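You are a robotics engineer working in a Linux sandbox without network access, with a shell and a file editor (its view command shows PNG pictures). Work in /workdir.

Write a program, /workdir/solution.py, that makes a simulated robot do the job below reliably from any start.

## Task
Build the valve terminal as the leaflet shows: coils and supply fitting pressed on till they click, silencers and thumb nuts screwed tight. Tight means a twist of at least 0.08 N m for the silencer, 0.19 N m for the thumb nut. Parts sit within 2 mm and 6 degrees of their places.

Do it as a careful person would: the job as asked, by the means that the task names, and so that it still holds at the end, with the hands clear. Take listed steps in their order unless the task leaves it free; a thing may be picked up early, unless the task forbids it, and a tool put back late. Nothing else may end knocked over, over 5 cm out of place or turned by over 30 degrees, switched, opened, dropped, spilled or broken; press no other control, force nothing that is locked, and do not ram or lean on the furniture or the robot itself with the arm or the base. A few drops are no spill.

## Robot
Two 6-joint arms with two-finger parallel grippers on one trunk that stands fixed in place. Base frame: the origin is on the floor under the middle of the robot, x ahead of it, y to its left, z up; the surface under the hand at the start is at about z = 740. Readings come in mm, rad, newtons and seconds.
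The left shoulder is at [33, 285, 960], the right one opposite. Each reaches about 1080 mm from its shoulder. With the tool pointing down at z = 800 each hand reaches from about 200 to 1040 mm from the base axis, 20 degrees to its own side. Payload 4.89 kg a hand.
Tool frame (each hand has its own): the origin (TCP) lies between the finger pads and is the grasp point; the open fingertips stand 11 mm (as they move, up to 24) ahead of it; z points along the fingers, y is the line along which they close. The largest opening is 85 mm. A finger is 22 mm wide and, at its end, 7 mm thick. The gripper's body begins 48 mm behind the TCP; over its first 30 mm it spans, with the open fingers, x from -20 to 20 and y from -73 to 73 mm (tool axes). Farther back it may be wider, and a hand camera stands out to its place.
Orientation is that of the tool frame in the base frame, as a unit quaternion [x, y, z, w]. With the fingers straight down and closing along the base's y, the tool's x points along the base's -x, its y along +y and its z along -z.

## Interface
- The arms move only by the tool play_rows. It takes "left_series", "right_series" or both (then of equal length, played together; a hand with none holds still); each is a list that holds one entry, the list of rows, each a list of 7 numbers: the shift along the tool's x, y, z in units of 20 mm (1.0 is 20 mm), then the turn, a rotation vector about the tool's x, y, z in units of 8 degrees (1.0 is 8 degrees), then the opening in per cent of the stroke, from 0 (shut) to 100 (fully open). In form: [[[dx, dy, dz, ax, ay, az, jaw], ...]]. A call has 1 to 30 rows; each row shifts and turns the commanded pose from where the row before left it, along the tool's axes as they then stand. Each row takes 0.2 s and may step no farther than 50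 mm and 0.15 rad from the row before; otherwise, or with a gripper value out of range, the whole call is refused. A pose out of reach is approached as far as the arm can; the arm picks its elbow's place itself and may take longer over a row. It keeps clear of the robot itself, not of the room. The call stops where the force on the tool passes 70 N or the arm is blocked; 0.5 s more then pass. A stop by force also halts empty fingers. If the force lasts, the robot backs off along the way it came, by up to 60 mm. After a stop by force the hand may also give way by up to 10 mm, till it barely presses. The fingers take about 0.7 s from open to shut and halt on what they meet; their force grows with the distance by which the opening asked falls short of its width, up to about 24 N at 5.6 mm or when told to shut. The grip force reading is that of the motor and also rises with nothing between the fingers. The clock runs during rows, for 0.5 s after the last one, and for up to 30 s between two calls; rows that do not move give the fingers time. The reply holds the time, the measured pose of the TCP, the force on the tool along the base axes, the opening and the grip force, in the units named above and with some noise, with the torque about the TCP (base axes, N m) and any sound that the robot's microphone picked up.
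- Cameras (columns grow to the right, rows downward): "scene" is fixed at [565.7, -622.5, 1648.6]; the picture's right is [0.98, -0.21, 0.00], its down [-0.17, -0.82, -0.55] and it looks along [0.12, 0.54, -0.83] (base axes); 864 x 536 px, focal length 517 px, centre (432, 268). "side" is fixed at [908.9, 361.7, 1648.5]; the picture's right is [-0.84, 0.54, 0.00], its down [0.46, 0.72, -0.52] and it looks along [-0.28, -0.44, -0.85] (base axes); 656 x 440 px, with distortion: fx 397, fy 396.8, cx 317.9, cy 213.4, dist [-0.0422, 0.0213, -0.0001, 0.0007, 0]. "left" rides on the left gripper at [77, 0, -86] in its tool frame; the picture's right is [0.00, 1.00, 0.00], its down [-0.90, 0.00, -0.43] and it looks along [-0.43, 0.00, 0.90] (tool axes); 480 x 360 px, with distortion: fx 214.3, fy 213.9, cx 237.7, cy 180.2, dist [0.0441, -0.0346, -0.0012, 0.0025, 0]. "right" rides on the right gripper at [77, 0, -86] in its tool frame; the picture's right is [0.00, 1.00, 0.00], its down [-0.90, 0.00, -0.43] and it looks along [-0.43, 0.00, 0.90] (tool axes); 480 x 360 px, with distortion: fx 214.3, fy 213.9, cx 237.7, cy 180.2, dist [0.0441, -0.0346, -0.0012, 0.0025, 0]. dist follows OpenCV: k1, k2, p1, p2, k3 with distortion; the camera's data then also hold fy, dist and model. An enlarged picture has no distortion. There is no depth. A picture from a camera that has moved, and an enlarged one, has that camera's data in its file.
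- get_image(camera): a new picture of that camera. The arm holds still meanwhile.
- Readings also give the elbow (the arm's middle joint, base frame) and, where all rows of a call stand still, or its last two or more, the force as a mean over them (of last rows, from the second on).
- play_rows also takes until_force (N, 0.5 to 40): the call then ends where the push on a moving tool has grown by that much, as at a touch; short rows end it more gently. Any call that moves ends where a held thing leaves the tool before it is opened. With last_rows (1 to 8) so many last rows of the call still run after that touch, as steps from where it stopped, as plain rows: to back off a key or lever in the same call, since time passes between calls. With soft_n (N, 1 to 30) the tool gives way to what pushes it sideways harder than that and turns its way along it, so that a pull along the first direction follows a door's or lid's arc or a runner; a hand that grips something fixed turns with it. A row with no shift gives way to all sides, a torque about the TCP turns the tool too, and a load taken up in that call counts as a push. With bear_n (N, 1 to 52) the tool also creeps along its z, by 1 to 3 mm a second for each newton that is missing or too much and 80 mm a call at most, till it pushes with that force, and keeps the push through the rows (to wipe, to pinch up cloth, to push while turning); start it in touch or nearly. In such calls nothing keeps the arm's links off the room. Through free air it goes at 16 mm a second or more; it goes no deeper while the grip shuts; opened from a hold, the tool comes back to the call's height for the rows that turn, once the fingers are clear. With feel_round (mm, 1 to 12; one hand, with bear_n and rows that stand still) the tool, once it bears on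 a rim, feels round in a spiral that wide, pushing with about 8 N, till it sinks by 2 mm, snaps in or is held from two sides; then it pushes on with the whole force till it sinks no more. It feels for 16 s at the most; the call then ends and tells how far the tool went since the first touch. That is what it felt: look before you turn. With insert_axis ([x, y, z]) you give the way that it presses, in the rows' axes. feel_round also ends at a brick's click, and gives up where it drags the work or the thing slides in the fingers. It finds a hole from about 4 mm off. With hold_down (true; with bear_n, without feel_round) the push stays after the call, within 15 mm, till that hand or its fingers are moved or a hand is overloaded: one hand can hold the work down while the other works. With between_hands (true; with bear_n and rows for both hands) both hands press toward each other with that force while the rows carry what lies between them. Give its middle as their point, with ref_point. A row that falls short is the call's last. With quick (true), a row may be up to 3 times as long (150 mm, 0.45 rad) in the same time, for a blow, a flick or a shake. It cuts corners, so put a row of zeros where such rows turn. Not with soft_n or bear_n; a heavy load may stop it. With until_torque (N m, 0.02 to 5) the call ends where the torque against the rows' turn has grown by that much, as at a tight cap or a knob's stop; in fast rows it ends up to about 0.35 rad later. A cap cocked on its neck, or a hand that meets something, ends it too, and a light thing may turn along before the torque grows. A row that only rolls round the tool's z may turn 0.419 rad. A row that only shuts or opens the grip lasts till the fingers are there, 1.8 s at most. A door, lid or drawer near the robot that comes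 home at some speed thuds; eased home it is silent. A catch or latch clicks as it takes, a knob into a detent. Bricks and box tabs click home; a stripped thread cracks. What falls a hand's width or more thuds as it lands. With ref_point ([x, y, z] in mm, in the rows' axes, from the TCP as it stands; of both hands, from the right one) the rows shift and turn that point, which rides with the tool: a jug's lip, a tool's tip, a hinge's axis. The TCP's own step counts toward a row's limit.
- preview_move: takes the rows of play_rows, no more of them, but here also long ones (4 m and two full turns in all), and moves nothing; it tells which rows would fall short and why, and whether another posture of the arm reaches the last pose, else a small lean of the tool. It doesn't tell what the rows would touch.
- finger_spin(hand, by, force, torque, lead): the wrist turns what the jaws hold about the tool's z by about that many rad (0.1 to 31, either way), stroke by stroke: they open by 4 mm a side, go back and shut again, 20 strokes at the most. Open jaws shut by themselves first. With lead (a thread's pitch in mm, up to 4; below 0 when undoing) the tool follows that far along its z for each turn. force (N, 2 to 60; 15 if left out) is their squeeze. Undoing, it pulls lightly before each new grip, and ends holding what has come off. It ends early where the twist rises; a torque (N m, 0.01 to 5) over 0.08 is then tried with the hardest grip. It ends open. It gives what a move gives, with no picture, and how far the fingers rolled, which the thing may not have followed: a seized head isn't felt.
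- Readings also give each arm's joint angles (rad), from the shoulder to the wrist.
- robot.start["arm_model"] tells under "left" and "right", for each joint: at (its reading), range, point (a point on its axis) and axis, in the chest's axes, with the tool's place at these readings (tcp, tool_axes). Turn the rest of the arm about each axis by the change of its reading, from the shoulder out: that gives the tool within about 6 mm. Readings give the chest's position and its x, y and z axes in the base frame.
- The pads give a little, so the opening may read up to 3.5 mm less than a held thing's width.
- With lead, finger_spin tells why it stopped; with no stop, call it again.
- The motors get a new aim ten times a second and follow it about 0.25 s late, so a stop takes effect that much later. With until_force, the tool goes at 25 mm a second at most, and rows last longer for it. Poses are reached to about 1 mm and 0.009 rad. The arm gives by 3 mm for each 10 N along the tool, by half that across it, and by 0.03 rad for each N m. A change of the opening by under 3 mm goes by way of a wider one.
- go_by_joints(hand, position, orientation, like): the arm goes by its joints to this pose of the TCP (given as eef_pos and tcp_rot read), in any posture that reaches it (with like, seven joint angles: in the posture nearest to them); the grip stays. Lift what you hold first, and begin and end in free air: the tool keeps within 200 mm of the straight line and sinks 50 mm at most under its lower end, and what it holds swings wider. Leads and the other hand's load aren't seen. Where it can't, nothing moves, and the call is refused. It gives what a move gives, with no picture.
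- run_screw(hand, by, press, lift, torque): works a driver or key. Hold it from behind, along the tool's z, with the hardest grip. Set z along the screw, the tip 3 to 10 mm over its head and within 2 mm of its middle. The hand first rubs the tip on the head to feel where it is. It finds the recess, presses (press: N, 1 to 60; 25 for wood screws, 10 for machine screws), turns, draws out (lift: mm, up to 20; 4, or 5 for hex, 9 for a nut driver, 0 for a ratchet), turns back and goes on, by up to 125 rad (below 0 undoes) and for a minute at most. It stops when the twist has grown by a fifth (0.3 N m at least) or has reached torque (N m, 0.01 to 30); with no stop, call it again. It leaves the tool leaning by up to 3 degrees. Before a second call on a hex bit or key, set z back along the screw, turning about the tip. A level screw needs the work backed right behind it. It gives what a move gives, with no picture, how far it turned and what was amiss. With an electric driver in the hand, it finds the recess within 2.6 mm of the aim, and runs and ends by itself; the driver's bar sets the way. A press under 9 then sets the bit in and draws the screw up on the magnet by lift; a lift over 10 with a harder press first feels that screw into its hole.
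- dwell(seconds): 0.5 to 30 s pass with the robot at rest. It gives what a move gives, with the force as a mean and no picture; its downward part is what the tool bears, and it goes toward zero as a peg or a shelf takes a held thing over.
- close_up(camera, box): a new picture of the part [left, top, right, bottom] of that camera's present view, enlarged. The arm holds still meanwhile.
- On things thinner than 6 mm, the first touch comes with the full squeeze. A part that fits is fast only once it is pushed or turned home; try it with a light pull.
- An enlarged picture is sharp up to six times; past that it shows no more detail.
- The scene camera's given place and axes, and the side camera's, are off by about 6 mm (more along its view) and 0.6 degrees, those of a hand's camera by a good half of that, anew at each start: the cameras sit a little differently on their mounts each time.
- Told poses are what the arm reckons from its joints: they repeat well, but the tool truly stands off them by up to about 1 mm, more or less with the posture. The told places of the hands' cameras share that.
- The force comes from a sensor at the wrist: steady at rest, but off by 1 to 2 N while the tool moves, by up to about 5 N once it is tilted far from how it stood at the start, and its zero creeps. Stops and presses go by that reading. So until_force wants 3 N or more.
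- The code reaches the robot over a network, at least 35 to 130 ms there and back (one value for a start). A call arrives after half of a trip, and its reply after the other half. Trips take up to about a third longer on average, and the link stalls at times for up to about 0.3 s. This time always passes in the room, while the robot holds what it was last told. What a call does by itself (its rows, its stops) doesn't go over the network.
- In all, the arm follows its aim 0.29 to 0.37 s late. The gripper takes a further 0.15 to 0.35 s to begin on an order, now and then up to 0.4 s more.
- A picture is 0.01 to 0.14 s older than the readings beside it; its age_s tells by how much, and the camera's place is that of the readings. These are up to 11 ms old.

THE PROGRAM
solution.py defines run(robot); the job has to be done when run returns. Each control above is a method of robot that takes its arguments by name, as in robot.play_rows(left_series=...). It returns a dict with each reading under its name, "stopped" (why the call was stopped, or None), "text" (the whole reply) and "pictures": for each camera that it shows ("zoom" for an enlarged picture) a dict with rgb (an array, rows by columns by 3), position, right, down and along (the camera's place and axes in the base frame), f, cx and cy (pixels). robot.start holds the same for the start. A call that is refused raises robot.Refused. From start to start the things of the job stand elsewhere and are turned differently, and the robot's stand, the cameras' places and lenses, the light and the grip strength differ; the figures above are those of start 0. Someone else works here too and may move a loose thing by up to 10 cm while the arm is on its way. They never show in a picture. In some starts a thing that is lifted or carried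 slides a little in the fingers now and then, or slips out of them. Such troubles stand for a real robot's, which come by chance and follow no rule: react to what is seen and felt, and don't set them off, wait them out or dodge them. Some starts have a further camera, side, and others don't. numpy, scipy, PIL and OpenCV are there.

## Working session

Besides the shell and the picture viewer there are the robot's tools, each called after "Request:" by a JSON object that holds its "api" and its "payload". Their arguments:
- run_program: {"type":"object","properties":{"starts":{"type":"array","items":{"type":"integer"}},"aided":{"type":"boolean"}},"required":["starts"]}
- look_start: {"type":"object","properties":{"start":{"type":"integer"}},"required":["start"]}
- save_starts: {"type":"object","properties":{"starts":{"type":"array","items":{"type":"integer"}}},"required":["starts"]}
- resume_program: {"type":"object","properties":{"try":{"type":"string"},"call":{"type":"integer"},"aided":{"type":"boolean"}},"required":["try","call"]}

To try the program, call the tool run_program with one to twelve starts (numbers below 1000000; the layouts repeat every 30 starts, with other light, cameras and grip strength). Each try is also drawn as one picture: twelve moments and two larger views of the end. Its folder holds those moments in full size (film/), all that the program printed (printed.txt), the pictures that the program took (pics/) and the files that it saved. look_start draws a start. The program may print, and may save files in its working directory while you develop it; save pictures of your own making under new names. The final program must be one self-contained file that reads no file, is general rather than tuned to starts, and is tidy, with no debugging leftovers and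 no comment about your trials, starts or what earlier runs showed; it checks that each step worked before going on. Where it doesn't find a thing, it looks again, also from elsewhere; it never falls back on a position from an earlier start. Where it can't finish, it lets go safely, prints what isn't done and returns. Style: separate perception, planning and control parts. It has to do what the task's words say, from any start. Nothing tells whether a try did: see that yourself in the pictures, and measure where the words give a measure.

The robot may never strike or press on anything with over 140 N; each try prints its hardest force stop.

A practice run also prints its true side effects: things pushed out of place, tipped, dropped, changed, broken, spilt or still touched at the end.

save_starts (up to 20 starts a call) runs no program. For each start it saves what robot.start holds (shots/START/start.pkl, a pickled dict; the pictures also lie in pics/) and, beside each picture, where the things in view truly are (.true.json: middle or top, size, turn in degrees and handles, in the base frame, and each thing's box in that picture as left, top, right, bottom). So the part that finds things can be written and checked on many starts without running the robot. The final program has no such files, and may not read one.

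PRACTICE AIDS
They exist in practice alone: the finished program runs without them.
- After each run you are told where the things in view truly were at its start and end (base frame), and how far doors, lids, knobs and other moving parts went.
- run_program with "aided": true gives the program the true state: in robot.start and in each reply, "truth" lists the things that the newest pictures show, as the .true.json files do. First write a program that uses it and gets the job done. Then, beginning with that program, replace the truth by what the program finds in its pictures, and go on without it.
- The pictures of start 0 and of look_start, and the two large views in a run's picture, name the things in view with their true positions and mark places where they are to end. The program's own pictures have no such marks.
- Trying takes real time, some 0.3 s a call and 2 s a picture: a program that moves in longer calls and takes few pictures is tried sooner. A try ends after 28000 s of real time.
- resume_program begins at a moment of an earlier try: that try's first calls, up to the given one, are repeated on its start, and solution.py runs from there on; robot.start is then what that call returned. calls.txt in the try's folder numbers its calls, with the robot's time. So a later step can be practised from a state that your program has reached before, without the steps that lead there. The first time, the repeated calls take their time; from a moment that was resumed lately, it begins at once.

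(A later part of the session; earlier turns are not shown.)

```bash
cd /workdir; cat dev/src/5_control.py; sed -n 1,300p dev/src/6_job.py
```

```text
# ======================================================================
# CONTROL
# ======================================================================

class Trouble(Exception):
    """A step didn't work as planned."""


class Lost(Exception):
    """The job can't be finished."""


class Arm:
    """One arm with its gripper and its camera."""

    def __init__(self, robot, hand):
        self.robot, self.hand, self.reply = robot, hand, robot.start
        self.kinematics, self.camera = Kinematics(robot.start, hand), Camera()
        self.lens = robot.start["pictures"][hand]
        self.aim, self.jaw, self.sounds = self.tool, FULL_OPENING, ""
        self.side = np.sign(self.kinematics.base[1])
        self.home = shift(450, 520 * self.side, 1050) @ pointing_down()

    @property
    def tool(self):
        axes = Rotation.from_quat(self.reply[f"{self.hand}_tcp_rot"]).as_matrix()
        return make_pose(self.reply[f"{self.hand}_eef_pos"], axes)

    @property
    def opening(self):
        return self.reply[f"{self.hand}_gripper_width"]

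    @property
    def holding(self):
        return self.jaw == 0 and self.opening > 2.5

    @property
    def held_back(self):
        return "force" in (self.reply["stopped"] or "")

    @property
    def clicked(self):
        return "snap" in self.sounds or "click" in self.sounds

    def note(self, reply):
        self.reply = reply
        self.sounds += "".join(line for line in reply["text"].splitlines() if line.startswith("heard"))

    def rows(self, poses):
        """The rows that take the aim through these poses."""
        rows, at = [], self.aim
        for pose in poses:
            step = step_between(at, pose)
            count = int(max(norm(step[:3]) / 48, norm(step[3:]) / 0.145)) + 1
            for _ in range(count):
                local = step.reshape(2, 3) @ at[:3, :3] / count
                rows.append([*(local[0] / 20).tolist(), *(np.degrees(local[1]) / 8).tolist(),
                             float(100 * self.jaw / FULL_OPENING)])
                at = moved(at, step / count)
        return rows

    def play(self, poses, **options):
        """Moves the aim through the poses. Returns why the move was stopped, or None."""
        rows = self.rows(poses)
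        for first in range(0, len(rows), 30):
            self.note(self.robot.play_rows(**{f"{self.hand}_series": [rows[first:first + 30]]}, **options))
            if self.reply["stopped"]:
                self.aim = self.tool
                return self.reply["stopped"]
        self.aim = poses[-1]
        return None

    def follow(self, poses, **options):
        """Moves through free air and comes to rest."""
        stopped = self.play([*poses, poses[-1]], **options)
        self.aim = self.tool
        error = step_between(self.tool, poses[-1])
        if stopped or norm(error[:3]) > 8 or norm(error[3:]) > 0.06:
            raise Trouble(f"the {self.hand} hand didn't get to its place ({stopped or 'it fell short'})")

    def go(self, pose, stride=40.0, **options):
        self.follow([self.kinematics.pulled_in(p) for p in self.kinematics.line(self.aim, pose, stride)], **options)

    def trim(self, pose):
        """Takes out what a move has left of the way to the pose."""
        for _ in range(3):
            error = step_between(self.tool, pose)
            if np.abs(error[:3]).max() < 0.6 and np.abs(error[3:]).max() < 0.006:
                break
            self.aim = self.tool
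            self.play([pose, pose])
        self.aim = self.tool

    def lift(self, height, **options):
        steps = [step for step in (4, 12, 25, 45, 70, 100) if step < height - 5] + [height]
        self.follow([self.kinematics.pulled_in(raised(self.aim, step)) for step in steps], **options)

    def lower(self, depth, force, stride=1.5):
        """Goes straight down by that much, or till the push has grown by that force. Tells whether it has."""
        steps = np.linspace(0, depth, int(abs(depth) / stride) + 2)[1:]
        return bool(self.play([raised(self.aim, -step) for step in steps], until_force=force))

    def twist(self, pivot, degrees, force):
        """Turns clockwise about the vertical through the pivot, as far as the wrist goes, while bearing down."""
        poses = (shift(*pivot) @ turn("z", -angle) @ shift(*-pivot) @ self.aim for angle in range(0, degrees, 8))
        self.play([self.aim, *itertools.takewhile(lambda pose: self.kinematics.spare(pose) > 0, poses)], bear_n=force)
        self.aim = self.tool

    def set_jaw(self, opening):
        self.jaw = float(np.clip(opening, 0, FULL_OPENING))
        self.play([self.aim])

    def spin(self, angle, torque, pitch):
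        """Screws in what is between the fingers. Returns the twist that stopped it, or 0."""
        self.note(self.robot.finger_spin(hand=self.hand, by=angle, force=20, torque=torque, lead=pitch))
        self.aim, self.jaw = self.tool, self.opening
        reason = self.reply["stopped"] or ""
        slipped = re.search(r"at about (\d+\.?\d*) N m", reason)
        return torque if "rose to the torque" in reason else float(slipped[1]) if slipped else 0.0

    def photograph(self, points, margin=0.0):
        """An enlarged picture of the points and so many mm around them."""
        local = apply(inverse(self.tool @ self.camera.mount), points)
        depth = np.maximum(local[:, 2:], 20)
        pixels = local[:, :2] / depth * self.lens["f"] + (self.lens["cx"], self.lens["cy"])
        size, border = np.array(self.lens["rgb"].shape[1::-1]), margin * self.lens["f"] / depth
        low, high = np.clip((pixels - border).min(0), 0, size), np.clip((pixels + border).max(0), 0, size)
        half = size * max(1 / 6, *((high - low) / size)) / 2
        middle = np.clip((low + high) / 2, half, size - half)
        corners = [int(round(value)) for value in (*(middle - half), *(middle + half))]
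        picture = self.robot.close_up(camera=self.hand, box=corners)["pictures"]["zoom"]
        return View(picture, self.tool, self.opening, self.camera)


# ======================================================================
# JOB
# ======================================================================

@dataclass(eq=False)
class Seat:
    """place: the part's pose in the manifold's frame. entry: how far above that it meets its pins, stem or port.
    play: how far above it the part may stop when it has gone on. lean: how far the tool may lean, in degrees.
    torque: the twist that counts as tight."""
    kind: Kind
    place: np.ndarray
    entry: float
    play: float
    lean: float
    snaps: bool = False
    torque: float = 0.0


ATTEMPTS = 16
THREAD_PITCH = 1.0

# Degrees by which a thread is started before the fingers first open.
FIRST_TURN = 140

# How much more twist than needed is asked for, call by call: less and less, as the pads may slip before it is reached.
TORQUE_MARGINS = (0.055, 0.055, 0.055, 0.03, 0.03, 0.015, 0.01, 0.01)

# Where to try, along and across the pads, when a part stands on the rim of its seat.
HOPS = sorted(grid(np.arange(-3, 4) * 1.2, np.arange(-2, 3) * 1.2), key=lambda hop: np.hypot(hop[0], 1.3 * hop[1]))


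def leaflet_steps(valve_order):
    """The seats of each step."""
    return [[Seat(SUPPLY_FITTING, shift(*SUPPLY_PORT, -0.5), 7, 3.5, 21, snaps=True),
             *(Seat(SILENCERS, shift(*port, -0.5), 7, 4.8, 2, torque=0.08) for port in EXHAUST_PORTS)],
            [Seat(SEAL_PLATES, shift(0, y, 0), PIN_TOP, 2.5, 31) for y in STATIONS],
            [Seat(VALVES[paint], shift(VALVE_X, y, 5), PIN_TOP - 5, 2.2, 31)
             for paint, y in zip(valve_order, STATIONS)],
            [Seat(COILS, shift(VALVE_X + STEM_X, y, 5 + STEM_FOOT), STEM_TOP - STEM_FOOT, 6, 21, snaps=True)
             for y in STATIONS],
            [Seat(CLAMP_BAR, shift(STUDS[0][0], 0, 35), STUD_TOP - 35, 4.5, 11)],
            [Seat(THUMB_NUTS, shift(*stud, 41), STUD_TOP - 41, 10, 2, torque=0.19) for stud in STUDS]]


class Cell:
    """Both arms at the bench: moves one at a time and keeps the world up to date by looking."""

    def __init__(self, robot):
        self.arms = [Arm(robot, "right"), Arm(robot, "left")]
        self.world = None
        self.leads = []     # what earlier searches came up with

    def travel(self, arm, pose, opening=None, held=None):
        """Takes the arm to the pose, with the part that it holds, once the other arm is out of the way."""
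        for other in self.arms:
            if other is not arm and pose is not arm.home:
                self.park(other)
        load = apply(inverse(arm.tool) @ held.pose, held.kind.body.skin) if held else np.empty((0, 3))
        arm.jaw = arm.jaw if opening is None else opening
        poses = route(arm.kinematics, self.world.relief(held), arm.aim, pose, max(arm.jaw, arm.opening), load)
        if poses is None:
            raise Trouble(f"there is no free way for the {arm.hand} hand")
        arm.follow(poses)
        if poses[-1][2, 3] > pose[2, 3] + 0.5:
            arm.go(pose, 4, until_force=8)

    def park(self, arm):
        if norm(arm.aim[:3, 3] - arm.home[:3, 3]) > 20:
            if self.world:
                self.travel(arm, arm.home)
            else:
                arm.go(arm.home)

    def visit(self, arm, target, distance, yaw=0, slant=14, aside=14):
        """Brings the arm's camera to where it sees the target. Tells whether there is such a place."""
        pose = viewpoint(arm.kinematics, self.world.relief(), target, distance, yaw, slant, aside)
        if pose is not None:
            self.travel(arm, pose, FULL_OPENING)
        return pose is not None

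    def find_workplace(self):
        """Finds the manifold and the leaflet from high above."""
        arm = self.arms[0]
        self.park(self.arms[1])
        for x, y in ((720, 0), (820, -100), (620, -100), (720, 100), (720, -250), (520, 0)):
            arm.go(shift(x, y, 1060) @ pointing_down(0, 4))
            bench = grid(np.arange(x - 140, x + 200, 10), np.arange(y - 280, y + 281, 10), [BENCH_Z])
            view = arm.photograph(bench)
            arm.camera.balance(view, bench)
            manifold = find_manifold(view)
            for aside in (0, -80, 80) if manifold is not None else ():
                arm.go(arm.kinematics.pulled_in(bench_under(manifold) @ shift(20, aside, 320) @ pointing_down(0, 28)))
                view = arm.photograph(apply(manifold, grid((120, 380), (-400, 400), (-24, 100))))
                leaflet = find_leaflet(view, bench_under(manifold))
                if leaflet is not None:
                    self.world = World(manifold, leaflet)
                    manifold = self.calibrate(arm)
                    self.world = World(manifold, fit_leaflet(view, [leaflet])[0])
                    return
        raise Trouble("the manifold and its leaflet weren't found")

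    def calibrate(self, arm):
        """Learns how the arm's camera sits and sees. Returns the manifold's pose."""
        manifold, views = self.world.manifold, []
        for more_yaw in (0, 35, 18):
            for yaw, slant, aside, y in ((0, 30, 5, 0), (-75, 20, 10, 60), (75, 20, 10, -60), (-150, 10, 15, 0)):
                y, yaw = y * arm.side, (yaw + more_yaw) * arm.side
                if self.visit(arm, apply(manifold, (0, y, 0)), 250, yaw, slant, aside):
                    span = (y - 100, y + 100) if y else (-157, 157)
                    if not views:
                        bench = apply(self.world.bench, grid(range(-200, 140, 10), range(-280, 281, 10), [0]))
                        arm.camera.balance(arm.photograph(bench), bench)
                    views.append(arm.photograph(apply(manifold, grid((-35, 45), span, [0])), 8))
            self.visit(arm, apply(self.world.bench, (125 - 2 * more_yaw, 330 * arm.side, 0)), 340)
            pad_view = arm.photograph(apply(arm.tool, grid((-11, 11), (-50, 50), (0, 12))), 10)
            pose = calibrate(arm.camera, views, manifold, pad_view)
            if pose is not None:
                return pose
            arm.camera.mount = CAMERA_MOUNT
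        raise Trouble(f"the {arm.hand} camera's pictures don't match the manifold")

    def read_leaflet(self):
        arm, leaflet = self.arms[0], self.world.leaflet
        for distance, yaw in ((380, 0), (300, 20), (300, -20)):
            if self.visit(arm, apply(leaflet, (90, 0, 0)), distance, yaw, 45, 10):
                order = read_valve_order([arm.photograph(apply(leaflet, np.c_[places, np.zeros(4)]), 30)
                                          for places in LEAFLET_VALVES], leaflet)
                if order:
                    return order
        raise Trouble("the leaflet couldn't be read")

    def sweep(self, arm, offset=0):
        """Views of the arm's half of the workstation."""
        bench, views = self.world.bench, []
        for x, y in ((125, 330), (125, 110), (-115, 110), (-115, 330)):
            x, y = x + offset, (y + offset) * arm.side
            if self.visit(arm, apply(bench, (x, y, 0)), 340):
                views += [arm.photograph(apply(bench, grid((x - 130, x + 130), (at - 165, at + 165), [0])))
                          for at in (y - 125, y + 125)]
        return views

    def survey(self):
        """Finds everything, with a second look at what is in doubt. Returns the steps that the leaflet shows."""
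        self.find_workplace()
        views = self.sweep(self.arms[0])
        steps = leaflet_steps(self.read_leaflet())
        self.calibrate(self.arms[1])
        views += self.sweep(self.arms[1])
        kinds, world = [seat.kind for step in steps for seat in step], self.world
        world.parts = [Part(kind, world.bench, known=False) for kind in kinds]
        for seen in find_parts(views, kinds, world.fixed, world.bench):
            world.take_in(seen)
        for doubtful in [part for part in world.parts if part.known and not part.sure]:
            doubtful.known = False
            self.review(doubtful.middle)
            doubtful.known = True
        return steps

    def review(self, point, yaws=(-50, 50), distance=270):
        """Looks round the point from two sides and brings the parts there up to date. Returns the views."""
        world, point = self.world, np.array([*point[:2], BENCH_Z + 10])
        arm = min(self.arms, key=lambda a: norm(a.kinematics.base - point) + 0.3 * norm(a.aim[:3, 3] - point))
        views = [arm.photograph(point[None], distance - 140) for yaw in yaws if self.visit(arm, point, distance, yaw)]
        for part in world.parts:
            others = world.things(part)
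            if part.known and not part.fast and in_sight(part, views, others) > 1:
                seen = (verify if part.seated else refine)(part.kind, part.pose, views, others)
                part.known = seen.score > POSSIBLE
                if seen.sure and not (part.seated and norm(seen.middle - part.middle) < 5):
                    part.update(seen)
        missing = [part.kind for part in world.parts if not part.known]
        for seen in find_parts(views, missing, world.things(), world.bench):
            if seen.score > seen.kind.sure + 0.05:
                world.take_in(seen)
        return views

    def scour(self, part):
        """Yields views round where the part last was; then, unless it plainly shows there, of the whole bench."""
        places = sorted(apply(self.world.bench, grid((-130, 20, 170), range(-360, 361, 180), [0])),
                        key=lambda place: norm(place - part.middle))
        yield self.review(part.middle)
        yield from [self.review(place) for place in places if not part.known]

    def false_leads(self, kind):
        """What has been taken for a part of that kind again and again, to no avail."""
        leads = [lead for lead in self.leads if lead.kind is kind][-6:]
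        return [lead.placed for lead in leads if sum(norm(other.middle - lead.middle) < 12 for other in leads) > 2]

    def search(self, part, goal):
        """Looks for a part that isn't known, however it may lie, and looks closer at what may be it."""
        guesses, sightings = [part.pose, goal], [Part(part.kind, part.pose)]

        def sighted(views):
            if not part.known:
                known = self.world.things() + self.false_leads(part.kind)
                sightings.append(find_stray(views, part.kind, guesses, known, self.world.bench))
            return part.known or sightings[-1].sure

        for views in self.scour(part):
            if sighted(views):
                break
            first = sightings[-1]
            if first.score > LIKELY or len(sightings) == 2:
                guesses.append(first.pose)
                if sighted(self.review((first if first.score > LIKELY else part).middle, (-100, 0, 100), 240)):
                    break
                second = sightings[-1]
                if norm(first.middle - second.middle) < 5 and min(first.score, second.score) > part.kind.sure - 0.1:
                    break
        best = max(sightings, key=lambda seen: seen.score)
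        if not part.known and best.score > LIKELY:
            part.update(best)
            self.leads.append(best)

    def look_at(self, arm, part):
        """Measures the part anew from where the arm is. Tells whether it is still there."""
        view = arm.photograph(apply(part.pose, part.kind.body.corners), 12)
        others = self.world.things(part)
        seen = refine(part.kind, part.pose, [view], others, (6, 4, 2, 1, 0.6))
        if seen.score < part.kind.sure + 0.1:
            again = recognise(Spot(0, view, view.project(part.middle), part.middle), [view], [part.kind], others)
            if again and again.score > seen.score + 0.05 and not clashes(again, others, view.eye):
                seen = again
        if seen.score > LIKELY:
            part.update(seen)
        part.known = seen.score > LIKELY or (seen.score > POSSIBLE and part.sure)
        return part.known

    def locate(self, arm, things, point):
        """How these things lie off their known poses for this arm, as it stands, near that point."""
        view, whole = arm.photograph(point[None], 75), joined(things)
        others = [other for other in self.world.things() if not any(other.pose is thing.pose for thing in things)]
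        pose, score = fit(*whole, [view], (3, 3, 0.3, 0.002, 0.002, 0.01), (3, 1.5, 0.8, 0.5), others)
        return pose @ inverse(whole.pose) if score > LIKELY else np.eye(4)


class Planner:
    """Decides which part is moved next, and how."""

    def __init__(self, world, arms, steps):
        self.world, self.arms, self.seats, self.built = world, arms, list(itertools.chain(*steps)), {}
        self.stops = []     # (part, point) for each time that a part was put down on the bench

    def open_seats(self):
        return [seat for seat in self.seats if seat not in self.built]

    def loose(self):
        return [part for part in self.world.parts if part.known and part not in self.built.values()]

    def goal(self, seat):
        return self.world.manifold @ seat.place

    def last_seat(self, kind):
        return [seat for seat in self.seats if seat.kind is kind][-1]

    def is_in(self, part, seat):
        """Whether the part sits on the seat, fastened or not."""
        error = min((step_between(self.goal(seat), pose) for pose in variants(part.kind, part.pose)),
                    key=lambda step: norm(step[3:]))
        return (part.known and norm(error[:2]) < 3 and abs(error[2]) < seat.play + 0.7 and
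                norm(error[3:]) < np.radians(12 if seat.snaps or seat.torque else 4))

    def base(self, seat):
        """What shows where the seat is: a coil's own valve, or else the manifold with the parts nearby."""
        point = self.goal(seat)[:3, 3]
        near = sorted(self.built.values(), key=lambda part: norm(part.middle - point))
        if seat.kind is COILS:
            return [part.placed for part in near if part.kind.body not in (COIL, PLATE)][:1]
        return [self.world.fixed[0], *(part.placed for part in near if norm(part.middle - point) < 90)]

    def finished(self, relief, before=None):
        """The relief with the terminal built up to that seat."""
        seats = itertools.takewhile(lambda seat: seat is not before, self.seats)
        return Relief(self.world.bench, [Placed(seat.kind.body, self.goal(seat)) for seat in seats], relief)

    def direct(self, part, seat):
        return plan_direct(part, self.goal(seat), self.world.relief(part), self.arms, seat.lean)

    def is_dead_end(self, part, spot):
        return sum(other is part and norm(point - spot) < 50 for other, point in self.stops) > 2

    def relay(self, part, seat, least_way=0):
        """A transfer to a free spot that stays free and from which the part can be built in."""
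        relief, goal = self.world.relief(part), self.goal(seat)
        spots = relay_spots(part, goal, self.finished(relief), self.arms, self.world.bench)
        spots = [(spot, cost) for spot, cost in spots
                 if norm(spot - part.middle) > least_way and not self.is_dead_end(part, spot)]
        later = self.finished(relief, before=seat)
        return plan_relay(part, spots, relief, self.arms,
                          lambda there: plan_direct(there, goal, later, self.arms, seat.lean))

    def onward(self, part, seat):
        return self.direct(part, seat) or self.relay(part, seat)

    def drag(self, part, seat):
        return self.onward(part, seat) or plan_drag(part, self.world, self.arms)

    def aside(self, part):
        return self.relay(part, self.last_seat(part.kind), least_way=60)
```

```bash
cd /workdir; sed -n 301,660p dev/src/6_job.py
```

```text
    def obstacles(self, part):
        """The loose parts that keep the fingers from this one."""
        def free(without):
            return reachable_grasps(part, self.world.relief(part, *without), self.arms, rough=True)

        neighbours = sorted(self.loose(), key=lambda other: norm(other.middle - part.middle))[1:5]
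        for count in range(4):
            groups = list(filter(free, itertools.combinations(neighbours, count)))
            if groups:
                return itertools.chain(*groups)
        return []

    def choose(self, seat):
        """The part to move next for this seat, and a function that plans its transfer."""
        def urgency(part):
            x, y, _ = apply(inverse(self.world.manifold), part.middle)
            transfer = self.direct(part, seat)
            return not (-45 < x < 70 and abs(y) < 165), transfer.cost if transfer else np.inf

        parts = sorted((part for part in self.loose() if part.kind is seat.kind), key=urgency)
        if not parts:
            raise Lost(f"a {seat.kind.name} is nowhere to be seen")
        for part in parts:
            if self.onward(part, seat):
                return part, partial(self.onward, part, seat)
        for other in filter(self.aside, itertools.chain.from_iterable(map(self.obstacles, parts))):
            return other, partial(self.aside, other)
        for part in parts:
            if plan_drag(part, self.world, self.arms):
                return part, partial(self.drag, part, seat)
        parts[0].known = False
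        raise Trouble(f"no hand can get at the {seat.kind.name}")

    def gets_hemmed_in(self, part):
        """Whether the valves and coils, once built in, would stand in the way of grasping this part."""
        ground = self.world.ground
        now, later = (reachable_grasps(part, relief, self.arms)
                      for relief in (ground, self.finished(ground, before=self.last_seat(CLAMP_BAR))))
        return bool(part.known and now and (not later or later[0][0] > now[0][0] + 15) and self.aside(part))


class Job:
    """Builds the terminal seat by seat."""

    def __init__(self, robot):
        self.robot, self.cell, self.planner = robot, Cell(robot), None
        self.part = None    # the part that is being handled
        self.hold = None    # its pose in the tool's frame while it is held

    @property
    def world(self):
        return self.cell.world

    def approach(self, plan):
        """Brings a hand over the part and plans its transfer from what the hand sees there."""
        transfer = plan()
        for _ in range(4):
            if not transfer:
                break
            arm, expected = transfer.arm, self.part.middle
            over = arm.kinematics.pulled_in(raised(transfer.grasp.tool, 55))
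            self.cell.travel(arm, over, max(transfer.grasp.opening, 45))
            if not self.cell.look_at(arm, self.part):
                raise Trouble(f"the {self.part.kind.name} isn't where it was")
            earlier, transfer = transfer, plan()
            if not (transfer or earlier.final) and norm(self.part.middle - expected) < 3:
                return earlier
            change = step_between(earlier.grasp.tool, transfer.grasp.tool) if transfer else None
            if transfer and transfer.arm is arm and norm(change[:3]) < 15 and norm(change[3:]) < 0.3:
                return transfer
        if not transfer:
            raise Trouble(f"there is no way to grasp the {self.part.kind.name}")
        return transfer

    def grasp(self, arm, grasp):
        name = self.part.kind.name
        self.cell.travel(arm, raised(grasp.tool, 25), grasp.opening)
        arm.trim(raised(grasp.tool, 25))
        if arm.lower(arm.aim[2, 3] - grasp.tool[2, 3], 5, 2.5):
            if arm.tool[2, 3] - grasp.tool[2, 3] > 2.5:
                raise Trouble(f"the fingers met something beside the {name}")
            arm.lift(1)
        hold = shift(0, -apply(inverse(arm.tool), grasp.tool[:3, 3])[1], 0) @ inverse(arm.tool) @ grasp.pose
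        arm.set_jaw(0)
        if not -4 < arm.opening - grasp.width < 3 and (grasp.exact or not arm.holding):
            arm.set_jaw(grasp.opening)
            raise Trouble(f"the fingers missed the {name}")
        self.hold = hold

    def drag(self, arm, start, end):
        """Presses the shut fingertips on the part and draws it along."""
        self.cell.travel(arm, raised(start, 25), 0)
        arm.trim(raised(start, 25))
        if not arm.lower(30, 4) or arm.tool[2, 3] - start[2, 3] > 8:
            raise Trouble(f"the fingertips didn't come down on the {self.part.kind.name}")
        way = shift(*(end - start)[:2, 3])
        arm.play([arm.aim] * 5 + arm.kinematics.line(arm.aim, way @ arm.aim, 3.2), bear_n=10, until_force=25)
        self.part.pose, arm.aim = way @ self.part.pose, arm.tool
        arm.lift(50)
        self.cell.review(self.part.middle)

    def take_up(self, arm, height):
        """Lifts the hand, and lets go of what it holds if that doesn't come."""
        try:
            arm.lift(height, until_force=25)
        except Trouble:
            if arm.held_back and self.hold is not None:
                self.let_go(arm, 4)
            raise

    def check_hold(self, arm):
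        self.part.pose = arm.tool @ self.hold
        if not arm.holding:
            raise Trouble(f"the {self.part.kind.name} slipped out")

    def carry(self, arm, pose):
        """Takes the held part to that pose and sees how it then sits in the fingers. Tells whether that is clear."""
        body = self.part.kind.body
        self.check_hold(arm)
        self.cell.travel(arm, pose @ inverse(self.hold), held=self.part)
        self.check_hold(arm)
        self.hold, clear = measure_hold(body, self.hold, arm.photograph(apply(self.part.pose, body.corners), 6))
        self.check_hold(arm)
        return clear

    def let_go(self, arm, wider):
        self.part.pose, self.hold = arm.tool @ self.hold, None
        arm.set_jaw(arm.opening + wider)
        arm.lift(50)

    def set_down(self, arm, target):
        """Puts the held part on the bench."""
        self.carry(arm, raised(target, 15))
        tool = raised(target, 15) @ inverse(self.hold)
        if tilt(tool) > 115 and reaches(arm.kinematics, self.world.relief(self.part), raised(tool, -10)):
            arm.go(tool)
        arm.lower(25, 4)
        self.let_go(arm, 8)

    def aim(self, arm, seat, target):
        """The pose of the tool that puts the held part in its seat, from what the hand sees just above it."""
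        clear = self.carry(arm, raised(target, seat.entry + 10))
        tool = self.cell.locate(arm, self.planner.base(seat), target[:3, 3]) @ target @ inverse(self.hold)
        if not (clear and self.world.relief(self.part).clears(raised(tool, 1.5), arm.opening, 1) and
                arm.kinematics.spare(raised(tool, seat.entry)) > 0):
            raise Trouble(f"the {seat.kind.name} has slid too far in the fingers")
        return tool

    def feel_in(self, arm, seat, tool, hops):
        """Lowers the part onto its seat; where it stands on the rim, lifts it and tries close by.
        A rim that is met too high shows that the part has slid down in the fingers. Tells whether it has gone on."""
        across, rims = unit(tool[:3, 1] * (1, 1, 0)), []
        for x, y in hops:
            slid_down = np.clip(min(sorted(rims)[-2:], default=0) - seat.entry - 0.7, 0, 1.5)
            start = shift(*(x * np.cross(across, UP) + y * across)) @ raised(tool, seat.entry + 3)
            arm.follow([raised(arm.aim, max(0, start[2, 3] - arm.aim[2, 3])), *arm.kinematics.line(arm.aim, start, 40)])
            arm.trim(start)
            for force in (4, 5, 7, 9):
                before = arm.tool[2, 3] - tool[2, 3]
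                arm.lower(before + 5, force)
                self.check_hold(arm)
                height = arm.tool[2, 3] - tool[2, 3]
                if height < seat.play + slid_down or arm.clicked:
                    return True
                if before - height < 0.5 and height > seat.entry - 2.5:
                    rims.append(height)
                    break
        return False

    def put_on(self, arm, seat, target):
        """Puts the held part on its seat. Returns its pose when it is all the way home."""
        self.take_up(arm, 30)
        for count in (5, 15):
            tool = self.aim(arm, seat, target)
            if self.feel_in(arm, seat, tool, HOPS[:count]):
                return tool @ self.hold
        raise Trouble(f"the {seat.kind.name} didn't go onto its seat")

    def press_home(self, arm, home):
        """Presses the part on till it clicks: in the grip, and if need be with the fingertips from above."""
        for force in (8, 14):
            if not arm.clicked:
                arm.lower(10, force, 1.0)
        self.let_go(arm, 4)
        if not arm.clicked:
            top = apply(home, (0, 0, self.part.kind.body.high[:, 2].max()))
            touching = make_pose(top, arm.aim[:3, :3]) @ shift(0, 0, -tip_reach(0))
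            arm.set_jaw(0)
            arm.go(raised(touching, 12))
            arm.lower(35, 35, 1.0)
            gap = arm.tool[2, 3] - touching[2, 3]
            arm.lift(45)
            arm.set_jaw(45)
            if not arm.clicked and abs(gap) > 1.2:
                raise Trouble(f"the {self.part.kind.name} didn't click")

    def screw_tight(self, arm, seat, home, grip_height):
        """Turns the part till it is tight, and once more from a fresh grip to be sure of it.
        A part that only spins is left in the grip, to be taken off again."""
        width, tight = arm.opening, 0
        for margin in TORQUE_MARGINS:
            height = np.clip(arm.tool[2, 3], grip_height + 1, grip_height + 3)
            upright = shift(*home[:2, 3], height) @ pointing_down(heading(-arm.tool[:3, 0]))
            error = step_between(arm.tool, upright)
            if arm.jaw > 0 or norm(error[:3]) > 1.5 or norm(error[3:]) > 0.04:
                arm.set_jaw(width + 8)
                arm.go(upright)
                arm.trim(upright)
            tight += arm.spin(31, seat.torque + margin, THREAD_PITCH) > seat.torque + 0.005
            if tight == 2 or arm.opening < width:
                break
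        self.hold = inverse(arm.tool) @ home
        if not tight:
            arm.set_jaw(0)
            raise Trouble(f"the {seat.kind.name} didn't get tight")
        self.let_go(arm, 3)

    def build_in(self, arm, grasp, seat, target):
        """Grasps the part, puts it on its seat unless it stands there already, and fastens it."""
        home = shift(*self.part.pose[:2, 3], target[2, 3])
        self.grasp(arm, grasp)
        arm.sounds = ""
        if not self.planner.is_in(self.part, seat):
            home = self.put_on(arm, seat, target)
            if seat.torque:
                arm.twist(home[:3, 3], FIRST_TURN, 6)
        for part in self.planner.built.values():
            part.fast = part.fast or bool(gap_between(Placed(seat.kind.body, target), part.placed) < 2)
        if seat.snaps:
            self.press_home(arm, home)
        elif seat.torque:
            self.screw_tight(arm, seat, home, carried(grasp, target)[2, 3])
        else:
            self.let_go(arm, 4)

    def confirm(self, arm, seat):
        """Checks in a picture that the part sits in its place."""
        part, goal = self.part, self.planner.goal(seat)
        offset = self.cell.locate(arm, self.planner.base(seat), goal[:3, 3])
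        view = arm.photograph(apply(goal, part.kind.body.corners), 12)
        seen = verify(part.kind, offset @ goal, [view], self.world.things(part))
        part.pose = inverse(offset) @ seen.pose
        if seen.score < POSSIBLE or not self.planner.is_in(part, seat):
            raise Trouble(f"the {part.kind.name} isn't in its place")
        part.pose, part.seated, part.fast = goal, True, bool(seat.snaps or seat.torque)
        self.planner.built[seat] = part

    def move(self, part, plan, seat=None):
        """Carries out one transfer: onto the seat, or to another place on the bench."""
        self.part = part
        arm, grasp, target, final, _ = self.approach(plan)
        if not grasp.width:
            self.drag(arm, grasp.tool, carried(grasp, target))
        elif not final:
            self.grasp(arm, grasp)
            self.take_up(arm, 30)
            self.set_down(arm, target)
            self.planner.stops.append((part, part.middle))
        else:
            if seat.snaps or seat.torque or not self.planner.is_in(part, seat):
                self.build_in(arm, grasp, seat, target)
            self.confirm(arm, seat)

    def working_arm(self):
        return max(self.cell.arms, key=lambda arm: norm(arm.aim[:3, 3] - arm.home[:3, 3]))

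    def empty_hand(self):
        """Gets the working hand clear, and puts down what it holds."""
        arm = self.working_arm()
        if arm.aim[2, 3] < BENCH_Z + 130:
            self.take_up(arm, 40)
        if self.hold is None:
            return
        self.part.pose = arm.tool @ self.hold
        if not arm.holding:
            self.part.known, self.hold = False, None
            return
        relief = self.world.relief(self.part)
        spots = relay_spots(self.part, arm.tool, self.planner.finished(relief), [arm], self.world.bench)
        spots = [(spot, cost) for spot, cost in spots if norm((spot - self.part.middle)[:2]) > 50]
        target = plan_set_down(self.part, self.hold, arm, spots, relief)
        if target is None:
            arm.lower(arm.aim[2, 3] - BENCH_Z, 4, 2.5)
            self.let_go(arm, 4)
        else:
            self.set_down(arm, target)

    def recover(self):
        """Empties the hand and looks how things stand where the trouble was."""
        place, planner = self.working_arm().tool[:3, 3], self.planner
        self.empty_hand()
        if self.part and not self.part.known:
            self.cell.search(self.part, planner.goal(planner.open_seats()[0]))
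        elif self.part:
            self.cell.review(place)
        planner.built = {seat: part for seat, part in planner.built.items() if part.known and part.seated}

    def attempt(self, action):
        """Tries the action once, and recovers from any trouble that it meets."""
        self.part = None
        for step in [action] + [self.recover] * 4:
            try:
                return step()
            except (Trouble, self.robot.Refused) as trouble:
                print(f"Trouble: {trouble}")
        raise Lost("the hand can't get clear")

    def advance(self, seat):
        for part in self.world.parts:
            if part.kind is seat.kind and not part.known:
                self.cell.search(part, self.planner.goal(seat))
        self.move(*self.planner.choose(seat), seat)

    def make_room(self):
        for part in self.planner.loose():
            for _ in range(3):
                if self.planner.gets_hemmed_in(part):
                    self.attempt(partial(self.move, part, partial(self.planner.aside, part)))

    def build(self):
        steps = self.cell.survey()
        self.planner = Planner(self.world, self.cell.arms, steps)
        self.fill_seats(first_valve=steps[2][0])

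    def fill_seats(self, first_valve):
        tries = Counter()
        while self.planner.open_seats():
            seat = self.planner.open_seats()[0]
            if seat is first_valve and not tries[seat]:
                self.make_room()
            tries[seat] += 1
            if tries[seat] > ATTEMPTS:
                raise Lost(f"too many tries with the {seat.kind.name} have failed")
            self.attempt(partial(self.advance, seat))

    def finish(self):
        """Leaves both hands empty and clear, and says what isn't done."""
        for action in (self.empty_hand, *(partial(self.cell.park, arm) for arm in self.cell.arms)):
            try:
                action()
            except (Trouble, self.robot.Refused) as trouble:
                print(f"While clearing up: {trouble}")
        missing = [seat.kind.name for seat in self.planner.open_seats()] if self.planner else ["everything"]
        print(f"Not done: {', '.join(missing)}." if missing else "The valve terminal is built.")


def run(robot):
    job = Job(robot)
    try:
        job.build()
    except (Trouble, Lost, robot.Refused) as trouble:
        print(f"Giving up: {trouble}")
    finally:
        job.finish()
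```

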